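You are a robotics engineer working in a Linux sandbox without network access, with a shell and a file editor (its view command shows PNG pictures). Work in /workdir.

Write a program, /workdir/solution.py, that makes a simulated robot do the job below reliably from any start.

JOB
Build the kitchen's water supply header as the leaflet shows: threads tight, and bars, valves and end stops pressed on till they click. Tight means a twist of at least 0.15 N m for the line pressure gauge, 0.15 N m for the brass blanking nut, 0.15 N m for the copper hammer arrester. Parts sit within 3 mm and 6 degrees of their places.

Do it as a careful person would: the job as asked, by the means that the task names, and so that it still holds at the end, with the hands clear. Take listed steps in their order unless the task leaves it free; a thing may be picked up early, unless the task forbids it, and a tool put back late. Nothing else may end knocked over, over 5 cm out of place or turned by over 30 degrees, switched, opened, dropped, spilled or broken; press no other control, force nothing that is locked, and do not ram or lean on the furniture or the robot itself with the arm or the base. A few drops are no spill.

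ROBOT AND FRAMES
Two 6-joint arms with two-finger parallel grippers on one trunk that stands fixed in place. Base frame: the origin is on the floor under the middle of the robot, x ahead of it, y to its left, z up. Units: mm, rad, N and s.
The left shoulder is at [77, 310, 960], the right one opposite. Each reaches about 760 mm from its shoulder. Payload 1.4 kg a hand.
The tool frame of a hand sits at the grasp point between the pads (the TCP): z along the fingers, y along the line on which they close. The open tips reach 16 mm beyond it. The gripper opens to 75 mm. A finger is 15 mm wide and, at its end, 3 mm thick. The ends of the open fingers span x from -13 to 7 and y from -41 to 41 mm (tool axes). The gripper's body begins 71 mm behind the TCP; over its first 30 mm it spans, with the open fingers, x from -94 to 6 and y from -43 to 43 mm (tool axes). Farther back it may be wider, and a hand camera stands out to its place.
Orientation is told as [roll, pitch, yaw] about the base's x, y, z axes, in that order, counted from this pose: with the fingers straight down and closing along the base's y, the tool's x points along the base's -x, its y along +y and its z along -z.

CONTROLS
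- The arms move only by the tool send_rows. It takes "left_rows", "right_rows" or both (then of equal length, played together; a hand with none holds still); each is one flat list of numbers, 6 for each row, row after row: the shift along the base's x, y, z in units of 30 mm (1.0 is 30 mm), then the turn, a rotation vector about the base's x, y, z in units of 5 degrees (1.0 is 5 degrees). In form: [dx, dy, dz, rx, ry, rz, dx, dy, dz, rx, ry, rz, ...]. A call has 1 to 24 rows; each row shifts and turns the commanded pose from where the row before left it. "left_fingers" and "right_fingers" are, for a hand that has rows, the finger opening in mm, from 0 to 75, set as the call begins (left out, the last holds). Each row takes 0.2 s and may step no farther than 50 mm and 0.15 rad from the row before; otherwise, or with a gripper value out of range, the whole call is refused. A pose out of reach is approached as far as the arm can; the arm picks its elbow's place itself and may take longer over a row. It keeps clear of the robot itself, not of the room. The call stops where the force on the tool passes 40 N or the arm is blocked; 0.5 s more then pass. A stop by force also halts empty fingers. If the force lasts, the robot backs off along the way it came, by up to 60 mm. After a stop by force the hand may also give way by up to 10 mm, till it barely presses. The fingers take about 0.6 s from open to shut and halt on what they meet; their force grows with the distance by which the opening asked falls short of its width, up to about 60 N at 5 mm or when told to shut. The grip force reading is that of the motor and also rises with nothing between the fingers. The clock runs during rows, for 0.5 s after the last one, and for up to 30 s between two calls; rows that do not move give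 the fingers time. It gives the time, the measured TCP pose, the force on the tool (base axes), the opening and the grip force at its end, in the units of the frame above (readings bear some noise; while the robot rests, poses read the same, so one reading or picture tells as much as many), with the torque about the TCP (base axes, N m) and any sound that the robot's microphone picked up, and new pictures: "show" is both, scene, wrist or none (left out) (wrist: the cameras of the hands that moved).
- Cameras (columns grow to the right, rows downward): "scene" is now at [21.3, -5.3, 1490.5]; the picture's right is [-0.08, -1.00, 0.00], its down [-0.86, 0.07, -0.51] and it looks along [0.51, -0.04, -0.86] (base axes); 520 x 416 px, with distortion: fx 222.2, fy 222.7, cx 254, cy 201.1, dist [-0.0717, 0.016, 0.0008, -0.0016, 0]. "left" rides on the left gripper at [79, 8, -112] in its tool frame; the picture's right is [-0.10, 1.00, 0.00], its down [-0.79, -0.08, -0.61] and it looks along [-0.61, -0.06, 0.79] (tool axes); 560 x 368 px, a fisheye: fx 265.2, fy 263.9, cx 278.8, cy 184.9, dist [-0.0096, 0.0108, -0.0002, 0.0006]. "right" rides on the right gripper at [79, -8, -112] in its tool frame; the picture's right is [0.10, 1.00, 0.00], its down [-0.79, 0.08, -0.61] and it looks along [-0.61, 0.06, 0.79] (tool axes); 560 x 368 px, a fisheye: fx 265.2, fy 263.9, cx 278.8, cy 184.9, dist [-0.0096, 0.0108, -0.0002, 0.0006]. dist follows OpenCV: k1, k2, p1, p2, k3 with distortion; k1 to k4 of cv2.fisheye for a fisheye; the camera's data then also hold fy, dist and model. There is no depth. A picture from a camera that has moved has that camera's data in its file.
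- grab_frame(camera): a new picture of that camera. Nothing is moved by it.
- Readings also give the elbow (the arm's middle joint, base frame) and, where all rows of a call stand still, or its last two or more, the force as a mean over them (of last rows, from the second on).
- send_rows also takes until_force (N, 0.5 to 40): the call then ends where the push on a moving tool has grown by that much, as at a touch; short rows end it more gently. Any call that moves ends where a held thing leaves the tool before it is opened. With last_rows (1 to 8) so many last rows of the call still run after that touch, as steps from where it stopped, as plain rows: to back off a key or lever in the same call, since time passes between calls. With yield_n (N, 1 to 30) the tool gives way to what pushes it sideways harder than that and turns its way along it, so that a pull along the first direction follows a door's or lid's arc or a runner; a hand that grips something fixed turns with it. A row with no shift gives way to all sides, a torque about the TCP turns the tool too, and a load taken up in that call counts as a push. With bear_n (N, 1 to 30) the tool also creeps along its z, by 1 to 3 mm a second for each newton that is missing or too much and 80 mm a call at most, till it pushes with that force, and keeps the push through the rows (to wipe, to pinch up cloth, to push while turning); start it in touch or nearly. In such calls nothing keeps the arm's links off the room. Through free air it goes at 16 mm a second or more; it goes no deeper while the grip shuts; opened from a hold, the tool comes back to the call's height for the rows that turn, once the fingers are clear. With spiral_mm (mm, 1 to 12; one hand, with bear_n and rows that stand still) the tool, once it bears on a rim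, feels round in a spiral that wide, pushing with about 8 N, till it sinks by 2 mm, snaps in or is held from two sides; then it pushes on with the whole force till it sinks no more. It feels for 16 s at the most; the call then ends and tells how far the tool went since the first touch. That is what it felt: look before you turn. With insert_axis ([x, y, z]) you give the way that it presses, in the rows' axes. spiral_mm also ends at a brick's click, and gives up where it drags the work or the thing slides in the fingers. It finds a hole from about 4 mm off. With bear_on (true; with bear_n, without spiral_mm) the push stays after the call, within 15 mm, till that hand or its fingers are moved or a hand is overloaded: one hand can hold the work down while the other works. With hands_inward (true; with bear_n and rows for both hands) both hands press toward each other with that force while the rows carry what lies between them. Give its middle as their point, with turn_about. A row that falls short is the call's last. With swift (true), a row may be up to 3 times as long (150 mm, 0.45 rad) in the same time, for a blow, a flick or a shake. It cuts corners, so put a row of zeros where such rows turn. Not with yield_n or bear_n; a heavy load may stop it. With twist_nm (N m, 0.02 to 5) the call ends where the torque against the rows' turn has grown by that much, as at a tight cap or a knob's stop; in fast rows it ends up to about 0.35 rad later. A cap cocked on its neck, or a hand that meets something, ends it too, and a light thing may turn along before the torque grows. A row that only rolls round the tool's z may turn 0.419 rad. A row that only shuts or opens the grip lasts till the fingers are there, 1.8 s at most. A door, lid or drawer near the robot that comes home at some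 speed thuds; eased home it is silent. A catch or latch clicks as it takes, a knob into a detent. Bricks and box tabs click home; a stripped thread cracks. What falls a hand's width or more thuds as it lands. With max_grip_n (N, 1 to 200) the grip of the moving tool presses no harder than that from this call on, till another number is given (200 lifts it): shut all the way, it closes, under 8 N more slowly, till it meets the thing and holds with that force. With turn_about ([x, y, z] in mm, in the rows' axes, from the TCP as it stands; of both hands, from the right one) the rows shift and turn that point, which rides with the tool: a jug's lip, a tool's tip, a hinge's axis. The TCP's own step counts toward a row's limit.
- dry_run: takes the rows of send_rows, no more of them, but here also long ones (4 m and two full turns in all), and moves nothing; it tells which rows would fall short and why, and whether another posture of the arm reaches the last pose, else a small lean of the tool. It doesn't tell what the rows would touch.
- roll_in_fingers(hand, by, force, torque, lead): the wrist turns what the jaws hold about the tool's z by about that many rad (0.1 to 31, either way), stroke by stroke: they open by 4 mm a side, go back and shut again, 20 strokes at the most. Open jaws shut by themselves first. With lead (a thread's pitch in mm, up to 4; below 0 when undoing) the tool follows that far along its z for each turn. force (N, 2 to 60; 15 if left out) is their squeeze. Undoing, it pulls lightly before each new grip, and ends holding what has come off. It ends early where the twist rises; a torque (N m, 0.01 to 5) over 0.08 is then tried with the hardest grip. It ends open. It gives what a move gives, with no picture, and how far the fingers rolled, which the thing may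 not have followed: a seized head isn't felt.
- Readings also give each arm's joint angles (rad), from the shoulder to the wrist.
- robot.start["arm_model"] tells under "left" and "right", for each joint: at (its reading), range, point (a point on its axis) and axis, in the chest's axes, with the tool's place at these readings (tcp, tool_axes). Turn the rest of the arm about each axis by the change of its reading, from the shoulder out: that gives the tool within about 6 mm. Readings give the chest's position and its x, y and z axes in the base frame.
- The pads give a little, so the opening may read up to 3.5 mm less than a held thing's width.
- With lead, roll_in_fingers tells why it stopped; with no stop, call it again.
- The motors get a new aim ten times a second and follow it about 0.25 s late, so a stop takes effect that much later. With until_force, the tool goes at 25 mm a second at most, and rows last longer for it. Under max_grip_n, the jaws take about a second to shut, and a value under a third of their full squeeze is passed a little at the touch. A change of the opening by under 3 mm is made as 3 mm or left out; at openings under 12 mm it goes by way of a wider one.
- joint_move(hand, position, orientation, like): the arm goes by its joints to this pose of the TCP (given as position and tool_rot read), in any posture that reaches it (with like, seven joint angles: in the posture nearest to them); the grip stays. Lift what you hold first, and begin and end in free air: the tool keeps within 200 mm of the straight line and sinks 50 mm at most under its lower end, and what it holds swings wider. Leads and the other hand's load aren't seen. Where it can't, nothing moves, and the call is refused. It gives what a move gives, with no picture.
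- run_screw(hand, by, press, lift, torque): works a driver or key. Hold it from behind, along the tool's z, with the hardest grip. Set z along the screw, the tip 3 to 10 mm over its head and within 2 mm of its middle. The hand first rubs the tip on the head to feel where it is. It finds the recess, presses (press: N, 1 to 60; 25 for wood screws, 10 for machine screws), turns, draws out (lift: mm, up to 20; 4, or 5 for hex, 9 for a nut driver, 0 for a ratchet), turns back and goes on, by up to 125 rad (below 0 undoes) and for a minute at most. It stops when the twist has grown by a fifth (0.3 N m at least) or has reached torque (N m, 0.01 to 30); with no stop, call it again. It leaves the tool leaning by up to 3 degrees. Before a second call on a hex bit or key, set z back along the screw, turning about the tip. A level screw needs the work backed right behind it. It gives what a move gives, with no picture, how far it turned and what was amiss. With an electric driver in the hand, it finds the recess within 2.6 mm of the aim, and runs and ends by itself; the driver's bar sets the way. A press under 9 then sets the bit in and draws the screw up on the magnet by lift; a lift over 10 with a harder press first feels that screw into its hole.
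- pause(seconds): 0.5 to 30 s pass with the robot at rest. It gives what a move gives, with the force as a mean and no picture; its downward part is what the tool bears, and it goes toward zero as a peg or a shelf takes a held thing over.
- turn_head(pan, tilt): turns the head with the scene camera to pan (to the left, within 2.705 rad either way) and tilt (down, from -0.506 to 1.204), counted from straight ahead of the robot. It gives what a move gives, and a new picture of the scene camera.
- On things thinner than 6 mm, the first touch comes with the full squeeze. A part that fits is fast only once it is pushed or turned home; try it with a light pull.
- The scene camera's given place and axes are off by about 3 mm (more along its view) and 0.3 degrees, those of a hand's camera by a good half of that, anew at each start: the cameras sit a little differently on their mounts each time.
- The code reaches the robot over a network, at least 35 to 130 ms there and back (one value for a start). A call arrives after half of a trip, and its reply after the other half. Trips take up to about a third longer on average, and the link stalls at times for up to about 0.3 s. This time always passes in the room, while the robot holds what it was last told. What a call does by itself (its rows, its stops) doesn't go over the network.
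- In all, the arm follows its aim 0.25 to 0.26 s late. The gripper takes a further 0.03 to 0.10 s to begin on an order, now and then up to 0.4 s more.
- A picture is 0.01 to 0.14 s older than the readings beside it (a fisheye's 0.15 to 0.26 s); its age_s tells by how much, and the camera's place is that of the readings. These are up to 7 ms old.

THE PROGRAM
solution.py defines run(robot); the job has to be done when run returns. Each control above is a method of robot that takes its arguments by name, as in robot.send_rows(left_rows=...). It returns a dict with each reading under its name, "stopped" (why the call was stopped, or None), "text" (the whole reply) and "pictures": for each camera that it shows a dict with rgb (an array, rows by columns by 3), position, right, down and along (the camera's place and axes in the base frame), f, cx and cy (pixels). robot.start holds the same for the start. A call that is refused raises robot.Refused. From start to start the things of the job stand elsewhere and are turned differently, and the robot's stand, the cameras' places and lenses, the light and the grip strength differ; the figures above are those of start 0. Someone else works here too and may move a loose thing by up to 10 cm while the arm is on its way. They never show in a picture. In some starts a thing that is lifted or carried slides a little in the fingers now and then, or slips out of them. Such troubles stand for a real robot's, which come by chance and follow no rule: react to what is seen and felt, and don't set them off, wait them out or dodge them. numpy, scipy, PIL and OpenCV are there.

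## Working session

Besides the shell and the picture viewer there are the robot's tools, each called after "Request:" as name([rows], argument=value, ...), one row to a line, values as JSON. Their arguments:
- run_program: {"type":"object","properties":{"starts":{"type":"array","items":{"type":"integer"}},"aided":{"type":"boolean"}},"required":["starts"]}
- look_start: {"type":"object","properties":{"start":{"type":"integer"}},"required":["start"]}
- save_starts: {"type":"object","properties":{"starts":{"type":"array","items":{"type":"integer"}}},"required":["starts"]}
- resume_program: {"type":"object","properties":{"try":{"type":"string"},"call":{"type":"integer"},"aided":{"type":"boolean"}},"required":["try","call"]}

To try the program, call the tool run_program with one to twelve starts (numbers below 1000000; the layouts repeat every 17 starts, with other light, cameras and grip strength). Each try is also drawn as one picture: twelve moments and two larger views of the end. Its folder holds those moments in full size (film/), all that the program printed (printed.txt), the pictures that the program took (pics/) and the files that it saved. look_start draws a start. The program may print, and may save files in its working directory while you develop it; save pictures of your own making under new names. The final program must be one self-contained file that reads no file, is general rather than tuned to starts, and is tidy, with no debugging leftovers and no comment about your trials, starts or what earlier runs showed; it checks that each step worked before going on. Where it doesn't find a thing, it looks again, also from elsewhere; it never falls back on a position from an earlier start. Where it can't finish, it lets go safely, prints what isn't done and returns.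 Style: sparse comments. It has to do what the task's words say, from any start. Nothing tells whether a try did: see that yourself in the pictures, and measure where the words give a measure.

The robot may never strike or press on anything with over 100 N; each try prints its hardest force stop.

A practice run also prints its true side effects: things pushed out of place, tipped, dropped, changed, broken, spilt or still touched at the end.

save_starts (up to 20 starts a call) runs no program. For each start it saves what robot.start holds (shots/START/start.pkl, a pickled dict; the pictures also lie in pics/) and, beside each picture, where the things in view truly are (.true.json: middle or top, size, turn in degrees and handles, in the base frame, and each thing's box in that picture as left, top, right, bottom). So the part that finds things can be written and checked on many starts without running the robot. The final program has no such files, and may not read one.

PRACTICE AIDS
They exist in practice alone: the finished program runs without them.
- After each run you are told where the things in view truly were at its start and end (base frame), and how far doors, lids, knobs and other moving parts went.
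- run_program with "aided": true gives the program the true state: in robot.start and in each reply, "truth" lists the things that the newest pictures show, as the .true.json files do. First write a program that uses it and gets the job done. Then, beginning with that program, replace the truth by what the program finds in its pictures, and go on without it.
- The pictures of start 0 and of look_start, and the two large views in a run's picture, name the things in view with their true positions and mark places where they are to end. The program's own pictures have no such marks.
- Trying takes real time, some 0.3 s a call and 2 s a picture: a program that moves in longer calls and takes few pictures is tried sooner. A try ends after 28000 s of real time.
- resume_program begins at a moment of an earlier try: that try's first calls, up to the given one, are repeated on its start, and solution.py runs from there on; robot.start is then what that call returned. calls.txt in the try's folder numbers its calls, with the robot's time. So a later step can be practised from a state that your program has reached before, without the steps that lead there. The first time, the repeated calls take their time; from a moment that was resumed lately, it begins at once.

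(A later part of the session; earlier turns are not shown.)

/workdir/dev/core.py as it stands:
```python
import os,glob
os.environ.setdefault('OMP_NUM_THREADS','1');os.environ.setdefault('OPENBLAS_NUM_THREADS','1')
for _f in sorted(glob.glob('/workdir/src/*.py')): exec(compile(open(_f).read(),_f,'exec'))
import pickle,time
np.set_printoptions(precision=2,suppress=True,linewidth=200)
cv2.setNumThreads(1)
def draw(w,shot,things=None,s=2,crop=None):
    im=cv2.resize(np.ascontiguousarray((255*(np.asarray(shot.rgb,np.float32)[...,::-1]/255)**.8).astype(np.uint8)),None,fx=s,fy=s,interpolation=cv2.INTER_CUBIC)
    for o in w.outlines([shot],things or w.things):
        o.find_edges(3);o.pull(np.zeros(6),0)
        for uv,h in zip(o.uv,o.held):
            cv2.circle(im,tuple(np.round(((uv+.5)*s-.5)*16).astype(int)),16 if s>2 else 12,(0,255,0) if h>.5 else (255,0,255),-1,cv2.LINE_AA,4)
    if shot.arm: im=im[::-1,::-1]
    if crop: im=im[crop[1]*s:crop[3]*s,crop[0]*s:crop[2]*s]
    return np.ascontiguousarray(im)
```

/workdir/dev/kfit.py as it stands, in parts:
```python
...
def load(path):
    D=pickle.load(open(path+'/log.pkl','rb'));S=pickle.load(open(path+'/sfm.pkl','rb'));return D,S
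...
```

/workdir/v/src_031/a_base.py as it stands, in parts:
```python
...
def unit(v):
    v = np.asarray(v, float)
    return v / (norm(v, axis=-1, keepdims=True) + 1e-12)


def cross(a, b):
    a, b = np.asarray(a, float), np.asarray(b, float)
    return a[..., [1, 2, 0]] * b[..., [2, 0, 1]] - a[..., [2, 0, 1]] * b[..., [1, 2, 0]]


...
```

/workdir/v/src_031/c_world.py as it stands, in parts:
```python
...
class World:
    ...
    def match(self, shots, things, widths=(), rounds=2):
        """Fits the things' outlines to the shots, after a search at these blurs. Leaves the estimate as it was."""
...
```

View /workdir/v/a.png

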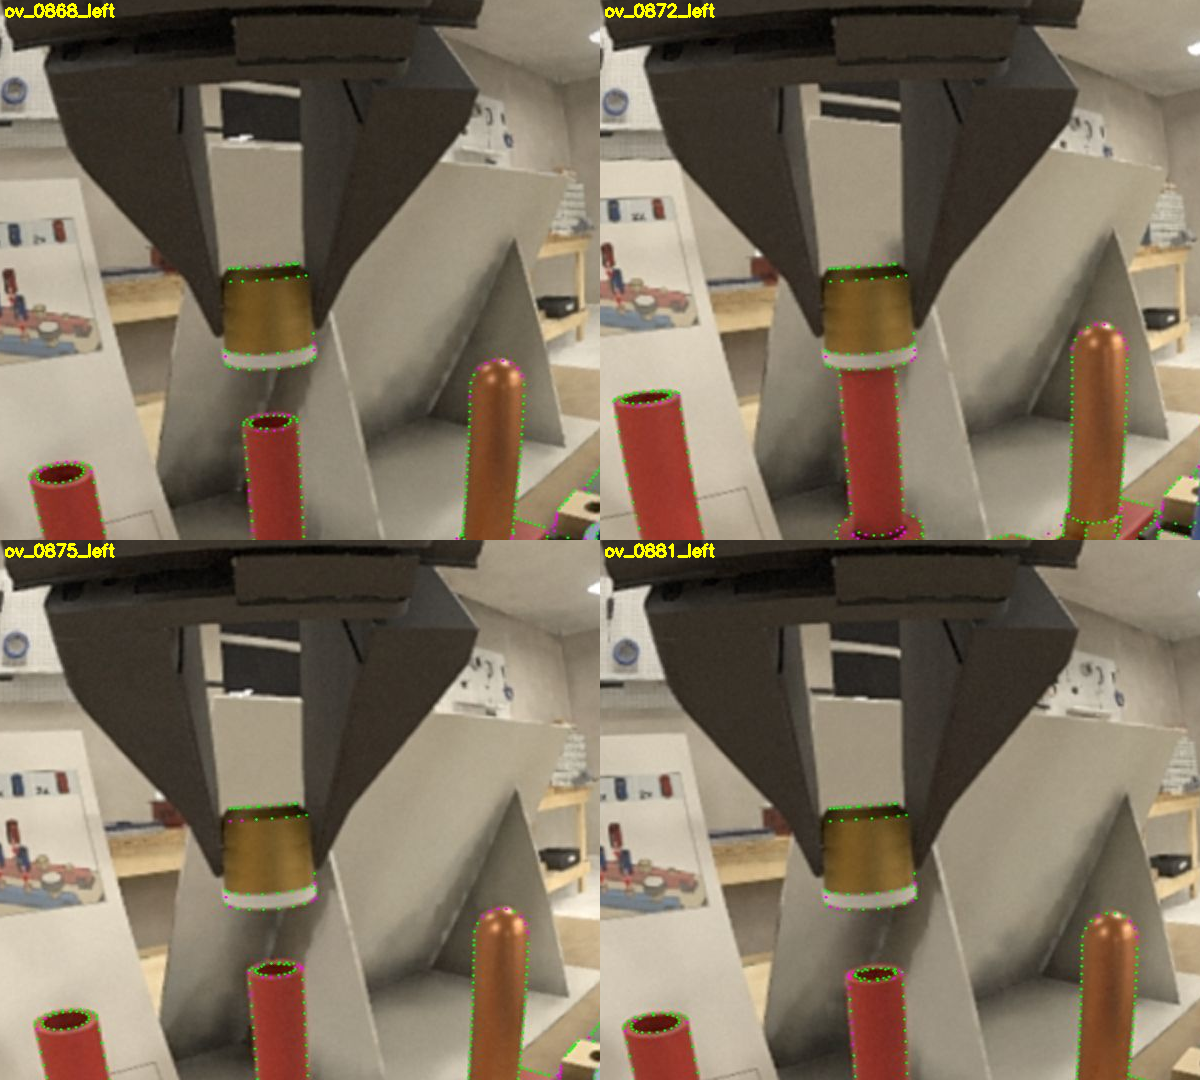

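```bash
cd /workdir; cat src/c_world.py
```

```text
# ---------------------------------------------------------------- seeing

def spd_inverse(M):
    scale = 1 / np.sqrt(np.diag(M))
    scale = scale[:, None] * scale[None]
    return np.linalg.inv(M * scale) * scale


def spread(mm, degrees):
    return np.diag(np.r_[np.broadcast_to(mm, 3), np.broadcast_to(degrees, 3) * DEG] ** 2)


def sample(image, uv):
    flat = uv.reshape(-1, uv.shape[-2], 2).astype(np.float32)
    out = cv2.remap(image, flat, None, cv2.INTER_LINEAR, borderMode=cv2.BORDER_REPLICATE)
    return out.reshape(uv.shape[:-1] + (-1,))


class Angles:
    """Six uncertain joint angles."""

    def __init__(self, value=np.zeros(6)):
        self.value = value

    def move(self, step):
        self.value = self.value + step


class Frame:
    """An uncertain pose."""

    def __init__(self, T):
        self.value = T

    def move(self, step):
        self.value = nudged(self.value, step)


class Stance:
    """An arm at rest: its readings, and how the true joints differ from them."""

    def __init__(self, arm, q, gap, slack):
        self.arm, self.q, self.gap, self.slack = arm, q, gap, slack
        self.known = None

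    def carry(self, frame):
        """Pose of a frame that rides on the tool, and its slopes against each unknown."""
        q = self.q + self.arm.offsets.value + self.slack.value
        if self.known is None or (self.known[0] != q).any():
            self.known = (q, *self.arm.chain.forward(q))
        _, tool, J, _ = self.known
        base = self.arm.base.value
        tool = base @ shifted(tool, -self.arm.chain.points[0])
        T = tool @ frame.value
        J = lever(T[:3, 3] - tool[:3, 3]) @ both(base[:3, :3]) @ J
        return T, [(self.arm.offsets, J), (self.slack, J), (frame, both(tool[:3, :3])),
                   (self.arm.base, lever(T[:3, 3] - base[:3, 3]))]

    def tool(self):
        return self.carry(Frame(np.eye(4)))[0]


class Thing:
    def __init__(self, kind, colour, shape, frame=None, holder=None):
        self.kind, self.colour, self.shape, self.frame, self.holder = kind, colour, shape, frame, holder
        self.name = f"{colour} {kind}".strip()

    @property
    def T(self):
        return self.holder.stance.carry(self.frame)[0] if self.holder else self.frame.value

    @property
    def p(self):
        return self.T[:3, 3]


class Shot:
    def __init__(self, picture, mount, arm, stances):
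        self.lens, self.mount, self.arm, self.stances = Lens(picture), mount, arm, stances
        self.rgb = np.ascontiguousarray(np.asarray(picture["rgb"], np.uint8)[..., :3])
        self.blurs = {}

    def camera(self):
        if self.arm:
            return self.stances[self.arm].carry(self.mount)
        return self.mount.value, [(self.mount, np.eye(6))]

    def relative(self, frame, holder):
        """Pose of a frame as the camera sees it, and its slopes against each unknown."""
        C, camera_slopes = self.camera()
        T, slopes = self.stances[holder].carry(frame) if holder else (frame.value, [(frame, np.eye(6))])
        turn = both(C[:3, :3].T)
        back = -turn @ lever(T[:3, 3] - C[:3, 3])
        return inverse(C) @ T, [(u, turn @ J) for u, J in slopes] + [(u, back @ J) for u, J in camera_slopes]

    def tints(self, uv, blur):
        if blur not in self.blurs:
            smooth = cv2.GaussianBlur(colour_features(self.rgb), (0, 0), blur)
            self.blurs[blur] = np.clip(smooth * 48 + 128.5, 0, 255).astype(np.uint8)
        return (sample(self.blurs[blur], uv).astype(np.float32) - 128) / 48

    def shows(self, uv, margin=4):
        size = np.array(self.rgb.shape[1::-1])
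        inside = ((uv > margin) & (uv < size - 1 - margin)).all(-1)
        return inside & (norm(uv - size / 2, axis=-1) < 0.51 * size[0]) if self.lens.fisheye else inside


class Outline:
    """The edges of a thing that a shot should show, with the paints on their two sides."""

    def __init__(self, shot, thing, scenery, reach=1.5):
        self.shot, self.thing = shot, thing
        self.T, self.slopes = shot.relative(thing.frame, thing.holder)
        points, along = thing.shape.outline(inverse(self.T)[:3, 3])
        X = apply(self.T, points)
        uv = shot.lens.project(X)
        keep = shot.shows(uv) & (X[:, 2] > 5)
        X, uv, along = X[keep], uv[keep], along[keep] @ self.T[:3, :3].T
        optics = shot.lens.slopes(X)
        along = np.einsum("nij,nj->ni", optics, along)
        normal = unit(along) @ np.array([[0, 1], [-1, 0]])
        rays = np.vstack([unit(X), shot.lens.rays(np.vstack([uv - reach * normal, uv + reach * normal]))])
        own, paint = self.cast(thing.shape, self.T, rays)
        depth, clear = own.copy(), np.ones(len(rays), bool)
        far = np.tile(norm(X, axis=1), 3)
        toward = unit(apply(self.T, thing.shape.middle))
        cone = np.arccos(np.clip(rays @ toward, -1, 1)).max(initial=0)
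        for other, shape, T in scenery:
            middle = apply(T, shape.middle)
            if other is thing or (norm(middle) > shape.reach and
                                  angle_between(middle, toward) > cone + np.arcsin(shape.reach / norm(middle))):
                continue
            t, colour = self.cast(shape, T, rays)
            paint, depth = np.where(t < depth, colour, paint), np.minimum(t, depth)
            clear &= t > far - 2.5
        paint = np.where(paint < 0, PAINT["bench"], paint).reshape(3, -1)
        mine = (np.isfinite(own) & (own <= depth)).reshape(3, -1)
        free = (own > far - 1.2).reshape(3, -1)[0] & (mine[1] | mine[2])
        telling = (paint[1] != paint[2]) | METAL[paint[1]]
        keep = free & telling & clear.reshape(3, -1).all(0) & (norm(along, axis=1) * far[:len(X)] > 0.15 * shot.lens.f[0])
        cells = np.c_[np.floor(uv / 2), np.floor(wrap(np.arctan2(*normal.T), np.pi) / 0.8)]
        first = np.flatnonzero(keep)[np.unique(cells[keep], axis=0, return_index=True)[1]]
        self.X, self.uv, self.normal, self.paints = X[first], uv[first], normal[first], paint[1:, first]
        self.outward = (mine[1] * 1.0 - mine[2])[first]
        self.contrast = TINTS[self.paints[1]] - TINTS[self.paints[0]]
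        self.shiny = METAL[self.paints].any(0)
        self.optics = np.concatenate([optics[first], cross((self.X - self.T[:3, 3])[:, None], optics[first])], 2)
        self.J = np.einsum("ni,nij->nj", self.normal, self.optics)

    @staticmethod
    def cast(shape, T, rays):
        return shape.cast(inverse(T)[:3, 3], rays @ T[:3, :3])

    def agreement(self, step):
        """How well colour steps across the edges match the expected ones, from 0 to 1."""
        want, size = norm(self.contrast, axis=1) + 1e-6, norm(step, axis=-1) + 1e-6
        along = (step * self.contrast).sum(-1) / want
        match = np.clip(2.5 * along / (want + 0.15), 0, 1) * np.clip(2 * along / size - 0.6, 0, 1)
        return np.maximum(match, np.where(self.shiny, 0.45, 0.08) * np.clip(size / 0.3, 0, 1))

    def scores(self, twists, width):
        pick = self.uv + np.einsum("nij,kj->kni", self.optics, twists)
        after, before = (self.shot.tints(pick + k * width * self.normal, 0.45 * width) for k in (1, -1))
        return self.agreement(after - before)

    def find_edges(self, span):
        offsets = np.arange(-span - 2, span + 2.01, 0.5)
        line = self.uv + offsets[:, None, None] * self.normal
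        aside = self.normal[:, ::-1] * [1, -1]
        rgb = sum(sample(self.shot.rgb, line + k * aside).astype(np.float32) for k in (-1, 0, 1)) / 3
        rgb = cv2.GaussianBlur(rgb, (1, 5), sigmaX=0, sigmaY=1.0)
        sharp, tint = norm(rgb[2:] - rgb[:-2], axis=2), colour_features(rgb)
        before, here, after = sharp[2:-4], sharp[3:-3], sharp[4:-2]
        weight = self.agreement(tint[7:-1] - tint[1:-7]) * (here > before) * (here >= after) * np.clip(here / 6, 0, 1)
        weight *= np.sqrt(here / (cv2.dilate(here, np.ones((9, 1), np.uint8)) + 1e-6))
        place = offsets[4:-4, None] + 0.25 * (before - after) / np.minimum(before - 2 * here + after, -1e-6)
        best = np.argsort(-weight, axis=0)[:3]
        self.found, self.weight = np.take_along_axis(place, best, 0), np.take_along_axis(weight, best, 0)

    def pull(self, twist, doubt):
        """Normal equations for the thing's pose, from the edges found near the outline after this twist."""
        variance = 0.3 ** 2 + doubt
        off = self.found - self.J @ twist
        likely = self.weight * np.exp(-0.5 * off ** 2 / (variance + 0.35 ** 2))
        share = likely / (likely.sum(0) + 0.12)
        self.held = share.sum(0)
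        off = (share * off).sum(0) / (self.held + 1e-9)
        w = self.held / variance
        # Blur widens a whole outline and shading shifts it; such errors don't average out along it.
        A = np.c_[self.J, 0.35 * self.outward, 0.12 * self.normal, off]
        M = A.T @ (A * w[:, None])
        M = M - M[:, 6:9] @ np.linalg.solve(M[6:9, 6:9] + np.eye(3), M[6:9])
        return M[:6, :6], M[:6, 9]


class Sighting:
    def __init__(self, outline, twist):
        self.shot, self.thing = outline.shot, outline.thing
        self.frame, self.holder = self.thing.frame, self.thing.holder
        self.T = nudged(outline.T, twist)
        self.H, self.g = outline.pull(twist, 0)
        self.count, self.held = len(outline.uv), outline.held.sum()


def quality(sightings):
    return sum(s.held for s in sightings) / (sum(s.count for s in sightings) + 4)


class World:
    """A joint estimate of the arms' errors, the cameras' mounts and the poses of all things."""

    def __init__(self):
        self.unknowns, self.things, self.sightings = [], [], []
        self.info, self.away, self.covariance = np.zeros((0, 0)), np.zeros(0), None
        self.random = np.random.default_rng(0)

    def rows(self, unknowns):
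        return np.concatenate([6 * self.unknowns.index(u) + np.arange(6) for u in unknowns])

    def add(self, unknown, noise, links=()):
        """Takes in an unknown that is a sum of linked ones and of this noise."""
        self.unknowns.append(unknown)
        self.info, self.away = np.pad(self.info, (0, 6)), np.pad(self.away, (0, 6))
        rows = self.rows([unknown] + [u for u, _ in links])
        A = np.hstack([np.eye(6)] + [-M for _, M in links])
        np.add.at(self.info, np.ix_(rows, rows), A.T @ spd_inverse(noise) @ A)
        self.away[-6:] = -A @ self.away[rows]
        self.covariance = None
        return unknown

    def normal_equations(self):
        H, g = self.info.copy(), -self.info @ self.away
        for s in self.sightings:
            T, slopes = s.shot.relative(s.frame, s.holder)
            rows, G = self.rows([u for u, _ in slopes]), np.hstack([J for _, J in slopes])
            np.add.at(H, np.ix_(rows, rows), G.T @ s.H @ G)
            np.add.at(g, rows, G.T @ (s.g - s.H @ difference(T, s.T)))
        return H, g

    def relax(self, rounds=2):
        for _ in range(rounds):
            H, g = self.normal_equations()
            self.covariance = spd_inverse(H)
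            step = self.covariance @ g
            self.away = self.away + step
            for unknown, part in zip(self.unknowns, step.reshape(-1, 6)):
                unknown.move(part)

    def doubt(self, unknowns):
        if self.covariance is None:
            self.covariance = spd_inverse(self.normal_equations()[0])
        rows = self.rows(unknowns)
        return self.covariance[np.ix_(rows, rows)]

    def settle(self, needed):
        """Folds the sightings into the estimate and forgets the unknowns that are no longer needed."""
        needed = [u for u in self.unknowns if u in needed]
        self.covariance = self.doubt(needed)
        self.unknowns, self.sightings = needed, []
        self.info, self.away = spd_inverse(self.covariance), np.zeros(6 * len(needed))

    def scenery(self, shot, also=()):
        to_camera = inverse(shot.camera()[0])
        items = [(t, t.shape, shot.relative(t.frame, t.holder)[0]) for t in dict.fromkeys([*self.things, *also])]
        return items + [(None, stance.arm.cover(stance.gap), to_camera @ stance.tool()) for stance in shot.stances.values()]

    def outlines(self, shots, things, reach=1.5, least=5):
        found = []
        for shot in shots:
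            scenery = self.scenery(shot, things)
            for thing, shape, T in scenery:
                middle = apply(T, shape.middle)
                if thing in things and (norm(middle) < 2 * shape.reach or middle[2] > 0 and shot.shows(
                        shot.lens.project(middle), -shot.lens.f[0] * shape.reach / norm(middle))):
                    outline = Outline(shot, thing, scenery, reach)
                    if len(outline.uv) >= least:
                        found.append(outline)
        return found

    @staticmethod
    def gains(outline, unknowns):
        G = np.zeros((6, len(unknowns), 6))
        for u, J in outline.slopes:
            G[:, unknowns.index(u)] += J
        return G.reshape(6, -1)

    def match(self, shots, things, widths=(), rounds=2):
        """Fits the things' outlines to the shots, after a search at these blurs. Leaves the estimate as it was."""
        unknowns = list(dict.fromkeys(u for s in shots for t in things for u, _ in s.relative(t.frame, t.holder)[1]))
        values = [u.value for u in unknowns]
        covariance = self.doubt(unknowns)
        info, moved, sightings = spd_inverse(covariance), np.zeros(len(covariance)), []

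        def advance(step):
            moved[:] += step
            for u, part in zip(unknowns, step.reshape(-1, 6)):
                u.move(part)

        for width in widths:
            outlines = self.outlines(shots, things, min(width, 2.0))
            if outlines:
                step, covariance = self.search(outlines, unknowns, covariance, info, moved, width)
                advance(step)
        for turn in range(rounds):
            outlines = self.outlines(shots, things)
            gains = [self.gains(o, unknowns) for o in outlines]
            doubts = [np.minimum(np.einsum("ni,ij,nj->n", o.J, G @ covariance @ G.T, o.J), 9 / 9 ** turn)
                      for o, G in zip(outlines, gains)]
            for o, doubt in zip(outlines, doubts):
                o.find_edges(np.clip(np.ceil(2.5 * np.sqrt(doubt.max())), 3, 7))
            step = np.zeros(len(moved))
            for cooling in (1, 1, 0.4, 0.15, 0.05, 0, 0)[3 * (turn > 0):]:
                H, g = info.copy(), -info @ (moved + step)
                for o, G, doubt in zip(outlines, gains, doubts):
                    own_H, own_g = o.pull(G @ step, cooling * doubt)
                    H, g = H + G.T @ own_H @ G, g + G.T @ own_g
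                step += spd_inverse(H) @ g
            sightings = [Sighting(o, G @ step) for o, G in zip(outlines, gains)]
            advance(step)
        for u, value in zip(unknowns, values):
            u.value = value
        return sightings

    def search(self, outlines, unknowns, covariance, info, moved, width):
        """Tries many poses within the doubt, and narrows it around the best."""
        gains = [self.gains(o, unknowns) for o in outlines]
        root = np.linalg.cholesky(covariance)
        seen = sum(root.T @ G.T @ o.J.T @ o.J @ G @ root for o, G in zip(outlines, gains))
        count = sum(len(o.uv) for o in outlines)
        sizes, ways = np.linalg.eigh(seen / count)
        sizes, ways = np.sqrt(np.maximum(sizes, 1e-9)) / width, root @ ways
        wide = sizes > 0.25
        best, scale = np.zeros(wide.sum()), np.ones(wide.sum())
        for tries in (int(np.clip(60 * np.prod(1 + 2 * sizes[wide]), 100, 4000)), 200) if wide.any() else ():
            z = best + self.random.normal(size=(tries, len(best))) * scale * (np.arange(tries) > 0)[:, None]
            steps = z @ ways[:, wide].T
            score = sum(o.scores(steps @ G.T, width).sum(1) for o, G in zip(outlines, gains)) / count
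            score -= 0.004 * np.einsum("ki,ki->k", (moved + steps) @ info, moved + steps)
            best, scale = z[score.argmax()], np.minimum(1, 0.5 / sizes[wide])
        narrow = ways * np.minimum(1, 0.7 / sizes)
        return ways[:, wide] @ best, narrow @ narrow.T

    def accept(self, sightings):
        self.sightings += sightings
        self.relax()
```

```bash
cd /workdir; cat src/d_arm.py
```

```text
# ---------------------------------------------------------------- moving

class Trouble(Exception):
    pass


class Stopped(Trouble):
    """The robot ended a move early."""


def blend(A, B, count):
    step = difference(B, A)
    return [nudged(A, step * (i + 1) / count) for i in range(count)]


def subdivide(poses, mm, degrees):
    path = []
    for A, B in zip(poses, poses[1:]):
        step = difference(B, A)
        path += blend(A, B, int(max(norm(step[:3]) / mm, norm(step[3:]) / DEG / degrees)) + 1)
    return path


def hand_points(gap, sign):
    """Points on the skin of a hand; those of the fingers come first."""
    points = []
    for z, back in ((16, -4), (10, -9), (3, -15), (-5, -23), (-15, -33), (-27, -45), (-40, -64), (-52, -84), (-68, -90)):
        for x, y in itertools.product(np.linspace(7, back, 3 if z > -20 else 4), (0, 3 + 0.25 * (16 - z))):
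            points += [[x, gap / 2 + y, z], [x, -gap / 2 - y, z]]
    points += itertools.product((6, -27, -60, -94), (-45, -22, 0, 22, 45), (-71, -101))
    points += itertools.product((-5, -85), (-30, 0, 30), (-140, -180))
    points += [[x, 8 * sign, -128] for x in (15, 30, 45, 60)]
    points += [[84, 8 * sign, -118] + 18 * unit(way) for way in itertools.product((-1, 0, 1), repeat=3) if any(way)]
    return np.array(points, float)


FINGER_POINTS = 124
UNDERSIDE = np.vstack([RING * 36 - EZ * 31, RING[::3] * 19 - EZ * 40, -EZ * 42])
WEIGHTS = dict(bar=3.3, nut=0.5, gauge=0.8, arrester=1.0, valve=0.4, pipe=0.1, stop=0.3)


class Relief:
    """How high things stand over each spot, from the robot's own body to the leaflet's stands behind the board."""

    CELL, CORNER, SIZE = 2.0, np.array([170.0, -780.0]), (375, 780)
    ROOMS = (0, 2, 4, 6, 10, 16, 24)

    def __init__(self, solids, board):
        x, y = np.indices(self.SIZE) * self.CELL + (self.CORNER - board[:2])[:, None, None]
        heights = (board[2] - 18 + 4 * np.maximum(x - np.where(abs(y) < 455, 112, 210), 0)).astype(np.float32)
        heights[:4] = BODY_HEIGHT
        for corners in sorted(solids, key=lambda c: c[:, 2].max()):
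            cells = np.round((corners[:, :2] - self.CORNER)[:, ::-1] / self.CELL).astype(np.int32)
            cv2.fillConvexPoly(heights, cv2.convexHull(cells), float(corners[:, 2].max()))
        discs = [cv2.getStructuringElement(cv2.MORPH_ELLIPSE, (room + 1, room + 1)) for room in self.ROOMS]
        self.layers = np.stack([cv2.dilate(heights, disc) for disc in discs], -1)

    def over(self, points):
        cells = np.clip(np.round((points[..., :2] - self.CORNER) / self.CELL), 0, np.array(self.SIZE) - 1).astype(int)
        return self.layers[cells[..., 0], cells[..., 1]]

    def clearance(self, points):
        """The room around each set of points; it only grows on the way up."""
        return np.minimum(points[..., 2:].astype(np.float32) - self.over(points), np.float32(self.ROOMS)).max(-1).min(-1)


class Arm:
    PLAY = np.array([0.11, 0, 0, 0, 0.05, 0]) * DEG
    SAG = np.array([0, 0.045, 0.07, 0.15, 0.15, 0]) * DEG
    STIFFNESS, STRAIN = np.array([80, 80, 80, 10, 10, 10]), 17 * DEG
    FRICTION = np.array([0.13, 0.08, 0.14, 0.21, 0.21, 0.16]) * DEG
    SLACK = np.diag((np.array([0.06, 0.04, 0.04, 0.08, 0.06, 0.1]) * DEG) ** 2)

    def __init__(self, rig, side):
        start, world = rig.robot.start, rig.world
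        self.rig, self.side, self.sign = rig, side, 1 if side == "left" else -1
        self.chain, self.home = Chain(start, side), tool_pose((280, self.sign * 465, 965), 0, 5 * DEG)
        self.given_mount = inverse(self.chain.start_tool) @ camera_pose(start["pictures"][side])
        self.offsets = world.add(Angles(), np.diag((np.array([1, 1, 1, 3, 2, 3]) * DEG) ** 2))
        self.base = world.add(Frame(pose(self.chain.points[0])), spread([6, 5, 3], [0.4, 0.7, 0.3]))
        self.mount = world.add(Frame(self.given_mount), spread(2, 0.2))
        self.q, self.read, self.aim = self.chain.start_q, self.chain.start_tool, self.chain.start_tool
        self.gap, self.play, self.travel = start[side + "_finger_gap"], np.zeros(6), 0.0
        self.force, self.torque, self.unsure = np.zeros(3), np.zeros(3), 0.5
        self.last = Stance(self, self.bent(self.q), self.gap, world.add(Angles(), self.SLACK))
        self.covers, self.load, self.shut, self.lead, self.wrench = {}, None, False, np.zeros(6), np.zeros(6)

    def cover(self, gap):
        return self.covers.get(round(gap)) or self.covers.setdefault(round(gap), hand_shape(round(gap)))

    def bent(self, q):
        strain = self.chain.solve(self.aim) - q
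        strain -= np.clip(strain, -0.4 * DEG, 0.4 * DEG)
        return q + self.play + self.SAG * (self.chain.gravity(q) - self.STIFFNESS * strain)

    def pass_through(self, q):
        self.play = np.clip(self.play - (q - self.q), -self.PLAY, self.PLAY)
        self.travel += abs(q - self.q).max()
        self.q = q

    def note(self, read):
        self.read = read
        self.pass_through(self.chain.solve(read))

    @property
    def stance(self):
        if self.travel > 0.002 or abs(self.gap - self.last.gap) > 1:
            kept = 0.9 * np.exp(-self.travel / 0.3)
            slack = self.rig.world.add(Angles(kept * self.last.slack.value), (1 - kept ** 2) * self.SLACK,
                                       [(self.last.slack, kept * np.eye(6))])
            self.last, self.travel = Stance(self, self.bent(self.q), self.gap, slack), 0.0
        elif self.travel:
            self.last, self.travel = Stance(self, self.bent(self.q), self.gap, self.last.slack), 0.0
        return self.last

    @property
    def T(self):
        return self.stance.tool()

    def true_joints(self, T):
        return self.chain.solve(pose(self.chain.points[0]) @ inverse(self.base.value) @ T)

    def true_pose(self, q):
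        return self.base.value @ pose(-self.chain.points[0]) @ self.chain.forward(q)[0]

    def ease(self, T):
        """How far, in degrees, the joints stay from their limits and the elbow from being straight."""
        q = self.true_joints(T)
        q[..., 2] = np.minimum(q[..., 2], self.chain.solve(T)[..., 2])
        low = np.maximum(self.chain.low + np.maximum(self.offsets.value, 0), [-9, -9, 0.53, -9, -9, -9])
        high = self.chain.high + np.minimum(self.offsets.value, 0)
        return (np.minimum(q - low, high - q) * [1, 1, 0.7, 1, 1, 1]).min(-1) / DEG

    def torques(self, J, T, wrench):
        """What the motors add to carry the load and to put out a force and twist at the pads."""
        W = lever(T[:3, :3] @ PINCH).T @ (wrench * [1, 1, 1, 1000, 1000, 1000])
        if self.load:
            middle = apply(self.load.frame.value, self.load.shape.middle)
            W = W + lever(T[:3, :3] @ middle)[2] * WEIGHTS[self.load.kind]
        return np.clip(J.T @ W / 1000, -self.STRAIN * self.STIFFNESS, self.STRAIN * self.STIFFNESS)

    def orders(self, path, wrenches):
        """For each true pose: the readings there, the orders that hold it, and the width of friction's band."""
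        slack = 0.9 * self.stance.slack.value
        start = previous = self.true_joints(self.T)
        play, rows = self.play, []
        for T, wrench in zip(path, wrenches):
            if self.ease(T) < -4:
                raise Trouble(f"the {self.side} arm can't reach {np.round(T[:3, 3])}")
            q = self.true_joints(T)
            gravity, motor = self.chain.gravity(q), self.torques(self.chain.forward(q)[1], T, wrench)
            play = np.clip(play - (q - previous), -self.PLAY, self.PLAY)
            read = q - self.offsets.value - self.SAG * (gravity - motor) - play - slack * np.exp(-abs(q - start).max() / 0.3)
            rows.append((read, read + motor / self.STIFFNESS, self.FRICTION + 0.04 * abs(gravity - motor) * DEG * [0, 1, 0.5, 1, 0, 0]))
            previous = q
        return np.swapaxes(rows, 0, 1)

    def send(self, joints, rest=0, fingers=None, **options):
        """Plays these orders for the joints, one a row."""
        aims = [self.aim]
        for q in joints:
            aims += subdivide([aims[-1], self.chain.forward(q)[0]], 49, 8.5)
        steps = [difference(B, A) for A, B in zip(aims, aims[1:])] + [np.zeros(6)] * rest
        if fingers is not None:
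            self.shut = fingers == 0
            options[self.side + "_fingers"] = float(np.clip(fingers, 0, 75))
        for first in range(0, len(steps), 24):
            rows = np.array(steps[first:first + 24]) / np.r_[[30] * 3, [5 * DEG] * 3]
            reply = self.rig.call("send_rows", **{self.side + "_rows": rows.ravel().tolist()}, **options)
            self.aim = aims[min(first + 24, len(aims) - 1)]
            if reply["stopped"]:
                self.aim, self.unsure, self.wrench = self.read, 5.0, np.zeros(6)
                raise Stopped(reply["stopped"])

    def play_path(self, path, wrenches=None, free=False, **options):
        """Takes the tool through these true poses, one a row. In free air, the miss corrects later orders."""
        wrenches = np.zeros((len(path), 6)) if wrenches is None else wrenches
        reads, holds, bands = self.orders(path, wrenches)
        lead, joints = self.lead, []
        for read, before, hold, band in zip(reads, [self.q, *reads], holds, bands):
            lead = np.clip(lead + (read - before) / (0.1 * DEG), -1, 1)
            joints.append(hold + lead * band)
        self.unsure = min(self.unsure + 0.05 + abs(reads[-1] - self.q).max(), max(self.unsure, 0.7))
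        for q in reads[:-1]:
            self.pass_through(q)
        self.lead, self.wrench = lead, wrenches[-1]
        self.send(joints, **options)
        if free:
            self.unsure /= 1 + self.unsure
            self.aim = self.chain.forward(self.chain.solve(self.aim) - self.unsure * (reads[-1] - self.q))[0]

    def follow(self, poses, mm=40, degrees=7, **options):
        self.play_path(subdivide([self.T, *poses], mm, degrees), **options)

    def skin(self, gap=None):
        points = hand_points(self.gap if gap is None else gap, self.sign)
        return np.vstack([points, apply(self.load.frame.value, self.load.shape.skin)]) if self.load else points

    def room(self, T, relief, skin):
        """The room around the hand's skin, the wrist's motors and the forearm, at each of these poses."""
        joints = apply(self.base.value, self.chain.forward(self.true_joints(T))[2] - self.chain.points[0])
        centres = joints[..., 4, :], joints[..., 3, :], 0.7 * joints[..., 3, :] + 0.3 * joints[..., 2, :]
        return relief.clearance(np.concatenate([carried(T, skin)] + [c[..., None, :] + UNDERSIDE for c in centres], -2))

    def way_out(self, T, relief, skin, least=0):
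        """Poses from this one to where all is clear around the tool: straight up, and back where the reach ends."""
        slants = np.outer((0, 0.4, -0.4, 1, -1, 2, -2, 5, -5), unit(cross(EZ, T[:3, 1])))
        path, room, ease = [T], self.room(T, relief, skin), self.ease(T)
        while len(path) < 16:
            high = self.load or apply(path[-1], skin)[:, 2].min() > BENCH_HEIGHT + 60
            if high and room >= 16 and len(path) > least:
                break
            poses = np.array([shifted(path[-1], 9 * way) for way in unit(EZ + slants)])
            rooms, eases = self.room(poses, relief, skin), self.ease(poses)
            able = np.flatnonzero((eases >= min(ease, 0)) & (rooms >= min(room, 6) - 0.5))
            if not len(able):
                break
            path, room, ease = path + [poses[able[0]]], rooms[able[0]], eases[able[0]]
        return path

    def swing(self, A, B, relief, skin):
        """A path by the joints that passes over everything; a load is carried low, lest it fall far."""
        a, b = self.true_joints(A), self.true_joints(B)
        middle = np.r_[(a[0] + b[0]) / 2, self.true_joints(self.home)[1:5], (a[5] + b[5]) / 2]
        lifts = np.arange(-15 if self.load else 0, 28)
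        at_ends = self.room(np.array([A, B]), relief, skin).min() - 2

        def lifted(q, lift):
            q = q + lift[..., None] * np.array([0, -1.2, 0, 1.2, 0, 0]) * DEG
            q[..., 3] = np.clip(q[..., 3], min(a[3], b[3], -78 * DEG), max(a[3], b[3], 78 * DEG))
            return self.true_pose(q)

        for needed, corners in itertools.product((15, 5), ([a, b], [a, middle, b])):
            line = np.vstack([np.linspace(p, r, int(norm((r - p) * [70, 60, 50, 30, 25, 25])) + 2) for p, r in zip(corners, corners[1:])])
            blocked = self.room(lifted(line[:, None], lifts), relief, skin) < min(needed, at_ends)
            if not blocked[:, -1].any():
                floor = np.where(blocked, lifts + 1, lifts[0]).max(1)
                floor[[0, -1]], steps = 0, np.arange(len(line))
                lift = (floor - 0.8 * np.maximum(abs(steps[:, None] - steps) - 1, 0)).max(1)
                return subdivide([A, *lifted(line, lift), B], 9, 3)
        raise Trouble(f"the {self.side} arm finds no free way")

    def go(self, goal, relief, fingers=None):
        """Rises clear, swings over, and comes down on the goal."""
        skin = self.skin(self.gap if fingers is None else fingers)
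        up, down = self.way_out(self.T, relief, self.skin()), self.way_out(goal, relief, skin)
        if len(up) > 1:
            self.play_path(up[1:])
        mm, degrees = (22, 6) if self.load else (40, 7.5)
        way, path = self.swing(up[-1], down[-1], relief, skin), up[-1:]
        for T, following in zip(way, way[1:]):
            step = difference(following, path[-1])
            if norm(step[:3]) > mm or norm(step[3:]) > degrees * DEG:
                path.append(T)
        self.play_path(path[1:] + down[-1:] + down[::-1], free=True, fingers=fingers, rest=1)

    def creep(self, T, mm=0.8, tries=4, point=np.zeros(3)):
        """Works against the joints' friction till a point on the tool is where this pose puts it."""
        for attempt in range(tries + 1):
            miss = (apply(T, point) - apply(self.T, point)) * [1, 1, 0.4]
            if norm(miss) < mm * (1 + 0.15 * attempt) and norm(difference(T, self.T)[3:]) < 1.2 * DEG:
                return True
            if attempt < tries:
                self.lead = np.zeros(6)
                self.play_path([T], free=True)
        return False

    def push(self, T, wrench, rows=4, **options):
        wrenches = np.linspace(self.wrench, np.r_[wrench, 0, 0, 0][:6], rows + 1)[1:]
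        self.play_path([T] * rows, wrenches, **options)

    def set_fingers(self, gap, **options):
        self.send([], 1, gap, **options)


class Rig:
    def __init__(self, robot):
        self.robot, self.world, self.clicked = robot, World(), set()
        self.arms = self.left, self.right = Arm(self, "left"), Arm(self, "right")

    def call(self, name, **arguments):
        try:
            reply = getattr(self.robot, name)(**arguments)
        except self.robot.Refused as refusal:
            raise Trouble(f"{name} was refused: {refusal}")
        if any(line.startswith("heard") and ("snap" in line or "click" in line) for line in reply["text"].splitlines()):
            self.clicked |= {arm.load for arm in self.arms}
        for arm in self.arms:
            if arm.side + "_position" in reply:
                turn = Rotation.from_euler("xyz", reply[arm.side + "_tool_rot"]).as_matrix()
                arm.note(pose(reply[arm.side + "_position"], turn @ FINGERS_DOWN))
                arm.gap = reply[arm.side + "_finger_gap"]
                arm.force, arm.torque = (np.array(reply[arm.side + k]) for k in ("_wrist_force", "_ft_torque"))
        return reply

    def shoot(self, arm):
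        picture = self.call("grab_frame", camera=arm.side)["pictures"][arm.side]
        arm.note(camera_pose(picture) @ inverse(arm.given_mount))
        return Shot(picture, arm.mount, arm, {a: a.stance for a in self.arms})

    def overview(self, pan=0.0, tilt=0.95):
        picture = self.call("turn_head", pan=pan, tilt=tilt)["pictures"]["scene"]
        mount = self.world.add(Frame(camera_pose(picture)), spread(3, 0.3))
        return Shot(picture, mount, None, {a: a.stance for a in self.arms})

    def settle(self, shots=()):
        needed = [t.frame for t in self.world.things]
        for arm in self.arms:
            needed += [arm.offsets, arm.base, arm.mount, arm.last.slack]
        for shot in shots:
            needed += [shot.mount] + [stance.slack for stance in shot.stances.values()]
        self.world.settle(needed)

    def relief(self, without=()):
        things = [t for t in self.world.things if not t.holder and t not in without]
        return Relief([apply(t.T, part) for t in things for part in t.shape.parts], self.world.things[0].p)

    def attach(self, thing, mate, T, noise):
        """Takes a thing to lie at this pose, as surely as its mate's pose is known."""
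        thing.frame = self.world.add(Frame(T), noise, [(mate.frame, lever(T[:3, 3] - mate.p))])

    def rehome(self, thing, holder, noise):
        """Lets a thing ride on a hand from now on, or stay where it is."""
        T, slopes = thing.holder.stance.carry(thing.frame) if thing.holder else (thing.T, [(thing.frame, np.eye(6))])
        frame = Frame(T)
        if holder:
            frame.value = inverse(holder.T) @ T
            back = both(holder.T[:3, :3].T)
            slopes += [(u, -J) for u, J in holder.stance.carry(frame)[1] if u is not frame]
            slopes, noise = [(u, back @ J) for u, J in slopes], back @ noise @ back.T
        if thing.holder:
            thing.holder.load = None
        thing.frame, thing.holder = self.world.add(frame, noise, slopes), holder
        if holder:
            holder.load = thing
```

```bash
cd /workdir/dev; cat > t30.py <<'E'
from harness import *
import re,glob
# true miss of each stop attempt, in sight coordinates
for d in sorted(glob.glob('/workdir/runs/03[01]_*')):
    f=open(d+'/calls.pkl','rb');R={}
    while True:
        try:n,name,kw,r=pickle.load(f)
        except Exception:break
        if name=='grab_frame':R[n]=(r.get('truth'),list(r['pictures'].values())[0]['position'])
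    rows=[];prev=None
    for l in open(d+'/log.txt'):
        m=re.match(r'\s*#(\d+) t=\S+ lower stop (\d+) \[(.*?)\] \[(.*?)\]',l)
        if not m:continue
        n=int(m[1])
        if n not in R or (prev!=(n-1)):prev=n;continue
        tr,cam=R[n];tr=tr.get('things') if isinstance(tr,dict) else tr
        h=float(m[4].split()[2])
        S=[x for x in tr if 'stop' in x['name'] and x['centre'][2]>903 ];P=[x for x in tr if 'pipe' in x['name']]
        if not S or not P: rows.append(f'{m[2]}:?{h:.0f}');continue
        s=max(S,key=lambda x:x['centre'][2]);c=np.array(s['centre']);p=min(P,key=lambda x:norm(c-x['centre']));pc=np.array(p['centre'])
        seat=np.array([round((pc[0]-38)/50)*50+38,round(pc[1]/10)*10,0]);top=seat+2*(pc-seat)
        u=unit((c-cam)*[1,1,0]);o=(c-top)
        rows.append(f'{m[2]}:({o@u:.1f},{o@cross(EZ,u):.1f}|{(top-seat)@u:.1f})h{h:.0f}')
    print(d[-12:],' '.join(rows[:16]))
E
python3 t30.py | cut -c1-420
```

```text
030_start102 0:?2 0:(-0.6,-1.3|-2.6)h7 0:?6 0:(-0.1,-1.4|1.5)h18 1:(0.7,0.7|-4.3)h6 0:(-0.6,0.8|-3.3)h6
030_start108 0:?2 0:?2 0:?5 0:?3 0:(1.3,-0.4|-3.6)h7
030_start111 0:(-0.6,-1.3|-4.4)h4 0:(0.4,-0.9|-4.5)h8 0:?7 0:(0.0,0.0|-4.2)h4 0:?1
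030_start114 0:(0.3,1.4|-3.3)h8 0:(-0.4,0.9|-3.7)h7 0:?2 0:(0.0,0.0|-6.3)h6 0:(-0.3,1.0|-3.9)h8
030_start116 0:?1 0:?4 0:(0.2,1.4|-3.2)h9 0:(0.0,0.0|-4.4)h4 0:?3
/030_start19 0:(-1.0,-0.3|-2.5)h9 0:?2 0:(-3.2,-0.0|2.5)h18 1:(-0.3,0.9|-1.9)h8 0:(-0.5,0.9|-3.5)h5 0:(1.3,-0.6|-3.8)h7
/030_start21 0:(0.0,0.0|-4.5)h4 0:(-1.7,-1.5|1.5)h18 1:(-1.2,0.8|-1.9)h8 0:?10 0:(0.3,-1.4|-4.4)h8 0:(0.0,0.0|-4.2)h5
/030_start22 0:?2 0:?10 0:(-0.9,-0.4|-1.8)h5 0:?2 0:(0.0,0.0|-4.0)h7
031_start119 0:?4 0:(-0.0,1.0|-4.0)h9 0:(0.0,0.0|-4.4)h10 0:(0.0,0.0|-4.5)h9 0:(0.7,0.7|-4.3)h7
031_start121 0:(-0.9,-0.5|-3.5)h9 0:?2 0:(0.4,1.4|-3.5)h5 0:(-0.9,-0.4|-2.6)h8 0:(0.0,0.0|-3.1)h8
031_start123 0:(0.8,0.6|-4.4)h5 0:(0.0,0.0|-4.3)h8 0:?3 0:(0.0,0.0|-4.4)h7 0:(0.0,0.0|-3.0)h8
031_start124 0:?9 0:(0.1,-1.0|1.8)h18 1:(-1.0,-0.1|-2.0)h8 0:(0.0,0.0|-4.4)h7 0:(-0.7,0.7|-2.8)h8 0:(0.0,0.0|-3.5)h8
031_start125 0:(6.2,-1.2|0.0)h18 1:(9.8,-0.9|0.0)h18 2:(7.6,-0.7|0.0)h18 3:(7.6,-0.8|0.0)h18 4:(8.4,-1.3|0.0)h18 5:(7.2,0.4|0.0)h18 6:(5.0,0.4|0.0)h18 7:(8.9,-1.0|1.1)h18 8:(3.4,-2.1|1.1)h18 9:(11.4,0.7|1.1)h18 10:(1.9,1.1|0.0)h18 11:(11.1,-1.5|1.1)h18 0:(4.7,1.8|1.7)h18 1:(5.3,-0.9|2.7)h18 2:(6.4,0.8|1.7)h18 3:(6.9,1.6|0.0)h18
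031_start128 0:(0.0,0.0|1.4)h18 1:(6.5,1.8|2.8)h18 2:(7.8,0.3|1.3)h18 3:(5.0,1.9|2.8)h18 4:(8.5,-1.2|1.4)h18 5:(9.2,0.8|1.4)h18 6:(7.9,-3.3|0.0)h18 7:(11.3,1.4|1.4)h18 8:(3.6,-2.1|1.4)h18 9:(11.3,3.0|0.0)h18 10:(5.7,0.0|1.4)h18 11:(9.2,-0.8|0.0)h18 0:(7.8,0.6|0.0)h18 1:(9.2,-0.9|1.4)h18 2:(9.2,-1.0|0.0)h18 3:(8.5,1.3|1.4)h18
031_start131 0:(1.9,-1.2|0.0)h18 1:(4.5,0.2|0.0)h18 2:(8.5,-1.0|0.0)h18 3:(5.8,-0.1|0.0)h18 4:(7.3,-2.8|2.7)h18 5:(7.6,0.8|0.0)h18 6:(8.7,-3.2|0.0)h18 7:(8.4,1.3|1.7)h18 8:(5.4,-1.6|0.0)h18 9:(12.1,-1.3|1.7)h18 10:(3.6,-0.2|1.7)h18 11:(10.4,-2.0|2.7)h18 0:(7.0,2.0|0.0)h18 1:(8.9,0.9|0.0)h18 2:(6.4,-0.7|1.7)h18 3:(7.2,-0.1|1.7)h18
031_start133 0:(-0.4,0.9|-3.6)h4 0:?2 0:?9 0:(2.4,1.4|-2.4)h18 1:(2.0,-0.2|-2.0)h18 2:(3.0,-0.3|0.0)h18 3:(2.1,0.8|-0.2)h18 4:(3.0,-0.3|-0.2)h18 5:(4.2,2.6|-0.2)h18 6:(2.8,-2.3|-0.2)h18 7:(8.2,2.3|-0.2)h18 8:(2.1,0.8|-0.2)h18 9:(6.1,1.5|1.8)h18 10:?2 0:(-1.2,4.3|0.0)h19 1:?2
```

```bash
cd /workdir; awk '/checkpoint 09/{f=1} f' runs/031_start125/log.txt | grep -v "press\|bearings" | cut -c1-190 | head -64
```

```text
== checkpoint 09 at call 682 t=1272.3 cpu 122
LEG red pipe left True 0.5 h [ 0.  0. 52.] from (-59, 50) to (-20, 50) [636.2  32.5 830.8] [0. 0. 1.]
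  #686 look red pipe q [64] [ 410.8 -251.5  748.8] [  0.5   0.3 -10.7] err [-0.   1.2 -0.7] tilt 0
  #693 look red pipe q [52, 53, 51] [636.9  33.5 863.6] [ 0.5  0.2 25.5] inhand [ 0.8 -1.2 52.8] (-46, 50) err [-2.9  3.2  0.1] tilt 1
  #696 t=1300.8 lower red pipe 0 [ 0. -0.  0.] [ 2.8 -2.3 21.4 -0.3 -0.8 -0.2]
  #697 look red pipe q [54, 51, 52] [639.5  30.6 852.1] [-1.1 -1.6 31.4] inhand [ 1.  -1.6 52.6] (-48, 49) err [-2.7  4.  -0.5] tilt 2
  #697 t=1300.8 lower red pipe 0 [ 0. -0.  0.] [ 3.3 -1.8 21.2 -0.6 -1.8  2.8]
  #700 look red pipe q [46, 50, 51] [635.9  32.4 863.1] [-0.3 -0.8 29.6] inhand [ 1.3 -1.6 52.7] (-47, 50) err [-3.6  3.4 -0.4] tilt 1
  #704 t=1309.1 lower red pipe 1 [-0.  0.  0.] [-2.5  1.8  6.5  0.5  0.9 -0. ]
  #705 look red pipe q [48, 44, 43] [634.   34.2 837.1] [ 0.6  0.6 28.6] inhand [ 1.2 -1.7 52.7] (-47, 50) err [-2.5  3.9 -0.4] tilt 1
  #705 t=1309.1 lower red pipe 1 [-0.  0.  0.] [-2.2  1.8  6.3  0.5  0.7  0. ]
  #711 look red pipe q [50, 64] [635.5  33.8 827.3] [ 4.   5.9 28.6] err [ 1.8  2.2 -3.5] tilt 0
  #711 t=1317.3 check red pipe [-0.6  1.3 -3.5] [ 4.   5.9 28.6]
== checkpoint 10 at call 711 t=1317.3 cpu 125
LEG red pipe right True 0.9 h [ 0.  0. 52.] from (61, 60) to (30, 60) [635.4  93.2 830.9] [0. 0. 1.]
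  #714 look red pipe q [67] [ 578.5 -261.   748.6] [-0.5  0.3 11.9] err [-0.4  4.4 -0.9] tilt 0
  #720 look red pipe q [58] [636.   91.9 861.9] [  0.4  -0.9 -19.2] inhand [-0.2  0.3 51.4] (49, 59) err [-3.6  2.8  0.4] tilt 1
  #722 t=1342.9 lower red pipe 0 [0. 0. 0.] [ 0.   1.3 19.7  0.4 -0.3  0.2]
  #723 look red pipe q [60] [636.8  94.8 851.5] [  0.    0.1 -15.4] inhand [-1.2 -0.9 50.7] (46, 59) err [-2.2  3.7  1. ] tilt 0
  #723 t=1342.9 lower red pipe 0 [0. 0. 0.] [ 1.3  1.6 20.7  0.1  0.1  3.6]
  #726 look red pipe q [59] [635.   94.  861.7] [  0.4   0.2 -13. ] inhand [-0.5  0.1 51.4] (44, 58) err [-2.9  3.7  0.2] tilt 1
  #730 t=1350.8 lower red pipe 1 [-0. -0.  0.] [-1.5  0.5 10.9 -0.2  0.4 -0.1]
  #731 look red pipe q [53, 55, 54] [634.6  92.8 841.2] [ -0.3   0.  -18.8] inhand [-0.1  0.6 51.3] (43, 58) err [-2.3  3.  -0.3] tilt 1
  #731 t=1350.8 lower red pipe 1 [-0. -0.  0.] [-0.8 -0.5 10.3 -0.3  0.1  0.2]
  #737 look red pipe q [60] [635.5  92.8 830.3] [  0.2  -0.3 -18.9] err [-2.7  2.7 -0.2] tilt 0
  #737 t=1359.1 check red pipe [ 0.1 -0.5 -0.5] [  0.2  -0.3 -18.9]
== checkpoint 11 at call 737 t=1359.1 cpu 128
LEG blue pipe right True 0.3 h [ 0.  0. 52.] from (-53, 40) to (30, 40) [535.2  32.4 830.8] [0. 0. 1.]
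  #740 look blue pipe q [67] [ 465.9 -255.2  749.1] [ 0.5 -0.  -3.7] err [-1.1  1.5 -0.4] tilt 0
  #745 look blue pipe q [51, 54, 57] [534.8  31.3 860.2] [-0.3  1.6 77.5] inhand [ 0.4  0.2 52.6] (-48, 41) err [-3.6  2.  -0.3] tilt 0
  #748 t=1379.5 lower blue pipe 0 [0. 0. 0.] [-3.  -1.6  8.7 -0.5  1.2  0.1]
  #749 look blue pipe q [47, 47, 44] [533.8  30.8 838.7] [ 0.4  1.5 78.8] inhand [-0.1  0.9 53.1] (-47, 42) err [-2.3  2.2 -0.8] tilt 1
  #749 t=1379.5 lower blue pipe 0 [0. 0. 0.] [-1.3 -1.6  8.  -0.6  1.3 -0.5]
  #755 look blue pipe q [59] [535.5  32.1 830.4] [ 0.2 -0.7 79.3] err [-2.8  2.7 -0.1] tilt 0
  #755 t=1387.9 check blue pipe [ 0.3 -0.3 -0.3] [ 0.2 -0.7 79.3]
== checkpoint 12 at call 755 t=1387.9 cpu 130
LEG blue pipe right True 0.3 h [ 0.  0. 52.] from (42, 35) to (30, 35) [535.6 -27.9 830.7] [0. 0. 1.]
  #757 look blue pipe q [65] [ 523.2 -258.1  748.7] [-0.1 -0.1  2.2] err [ 0.1  2.9 -0.8] tilt 0
  #762 look blue pipe q [58] [536.4 -28.5 862.6] [ -1.1   1.2 -14.7] inhand [-1.2 -1.1 49.8] (45, 36) err [-2.7  3.1  0.1] tilt 1
  #765 t=1406.1 lower blue pipe 0 [0. 0. 0.] [-1.4 -0.9  9.4 -0.6  0.5  0.1]
  #766 look blue pipe q [62] [534.5 -29.5 839.7] [ -1.7   1.3 -16.3] inhand [-1.9 -1.8 50. ] (52, 38) err [-1.5  2.4 -0.9] tilt 1
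  #766 t=1406.1 lower blue pipe 0 [0. 0. 0.] [-1.1 -1.7  9.  -1.6  1.5 -6.4]
  #772 look blue pipe q [60] [536.  -27.9 830.1] [ 0.2 -0.7 -9.8] err [-2.5  2.  -0.4] tilt 0
  #772 t=1414.7 check blue pipe [ 0.4 -0.1 -0.5] [ 0.2 -0.7 -9.8]
== checkpoint 13 at call 772 t=1414.7 cpu 133
LEG blue pipe right True 0.4 h [ 0.  0. 52.] from (5, 45) to (30, 45) [534.6  92.6 830.8] [0. 0. 1.]
  #774 look blue pipe q [65] [ 635.3 -265.6  748.5] [0.2 0.2 4.2] err [ 1.4  3.3 -1. ] tilt 0
  #780 look blue pipe q [54, 59] [535.6  92.7 862.7] [-0.6  0.4 28.8] inhand [-1.   0.2 50.9] (1, 45) err [-2.3  3.2 -0.8] tilt 0
  #784 t=1437.0 lower blue pipe 0 [0. 0. 0.] [-0.5 -0.3 10.4 -0.   0.6  0.2]
  #785 look blue pipe q [53, 56, 54] [534.8  92.5 841.9] [ 0.   1.2 23.6] inhand [-1.5  0.1 50.5] (7, 46) err [-1.4  3.6  0.4] tilt 1
  #785 t=1437.0 lower blue pipe 0 [0. 0. 0.] [ 0.1 -0.1 11.1 -0.3  1.1 -5.9]
  #791 look blue pipe q [64] [534.6  92.4 829.3] [-0.7  1.2 29.5] err [-2.8  3.1 -1.2] tilt 0
  #791 t=1446.0 check blue pipe [-0.1 -0.2 -1.6] [-0.7  1.2 29.5]
== checkpoint 14 at call 791 t=1446.0 cpu 135
LEG stop left True 1.7 h [ 0.  0. 20.] from (64, 55) to (-60, 55) [637.   32.9 887.1] [0. 0. 1.]
  #794 look stop q [71] [449.8 272.7 749.5] [ 0.1  0.2 -6.1] err [-5.1  2.7 -0.6] tilt 0
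  #800 look stop q [63] [639.3  30.7 926.6] [   0.2    0.9 -127.7] inhand [-0.2 -0.9 18.5] (68, 56) err [-2.6  4.6 -0.5] tilt 0
  #800 look red pipe q [61] [635.2  34.2 828.4] [ 4.8  2.8 -2. ] err [-1.   1.  -2.3] tilt 0
  #805 t=1476.5 lower stop 0 [ 1.8 -5.1  0. ] [ 0.9 -4.2 17.5  0.3  0.1  0.2]
  #806 look stop q [63] [637.9  28.5 905. ] [   0.1    0.2 -129.6] inhand [-0.1 -1.  18.4] (68, 56) err [-2.1  4.5 -0. ] tilt 0
  #806 t=1476.5 lower stop 0 [ 1.8 -5.1  0. ] [ 1.  -4.4 17.9  0.1 -0.  -0.1]
  #809 look stop q [58, 61] [637.4  28.6 924.9] [  -0.4    0.  -129.7] inhand [ 0.3  0.2 18.3] (68, 56) err [-2.6  4.6 -0.1] tilt 1
  #809 look red pipe q [60] [634.8  34.3 828.1] [ 5.7  3.1 -2.6] err [-1.2  0.5 -2.7] tilt 0
  #815 t=1487.8 lower stop 1 [ 1.9 -6.2  0. ] [ 3.  -6.6 17.6 -0.2 -0.2  0. ]
```

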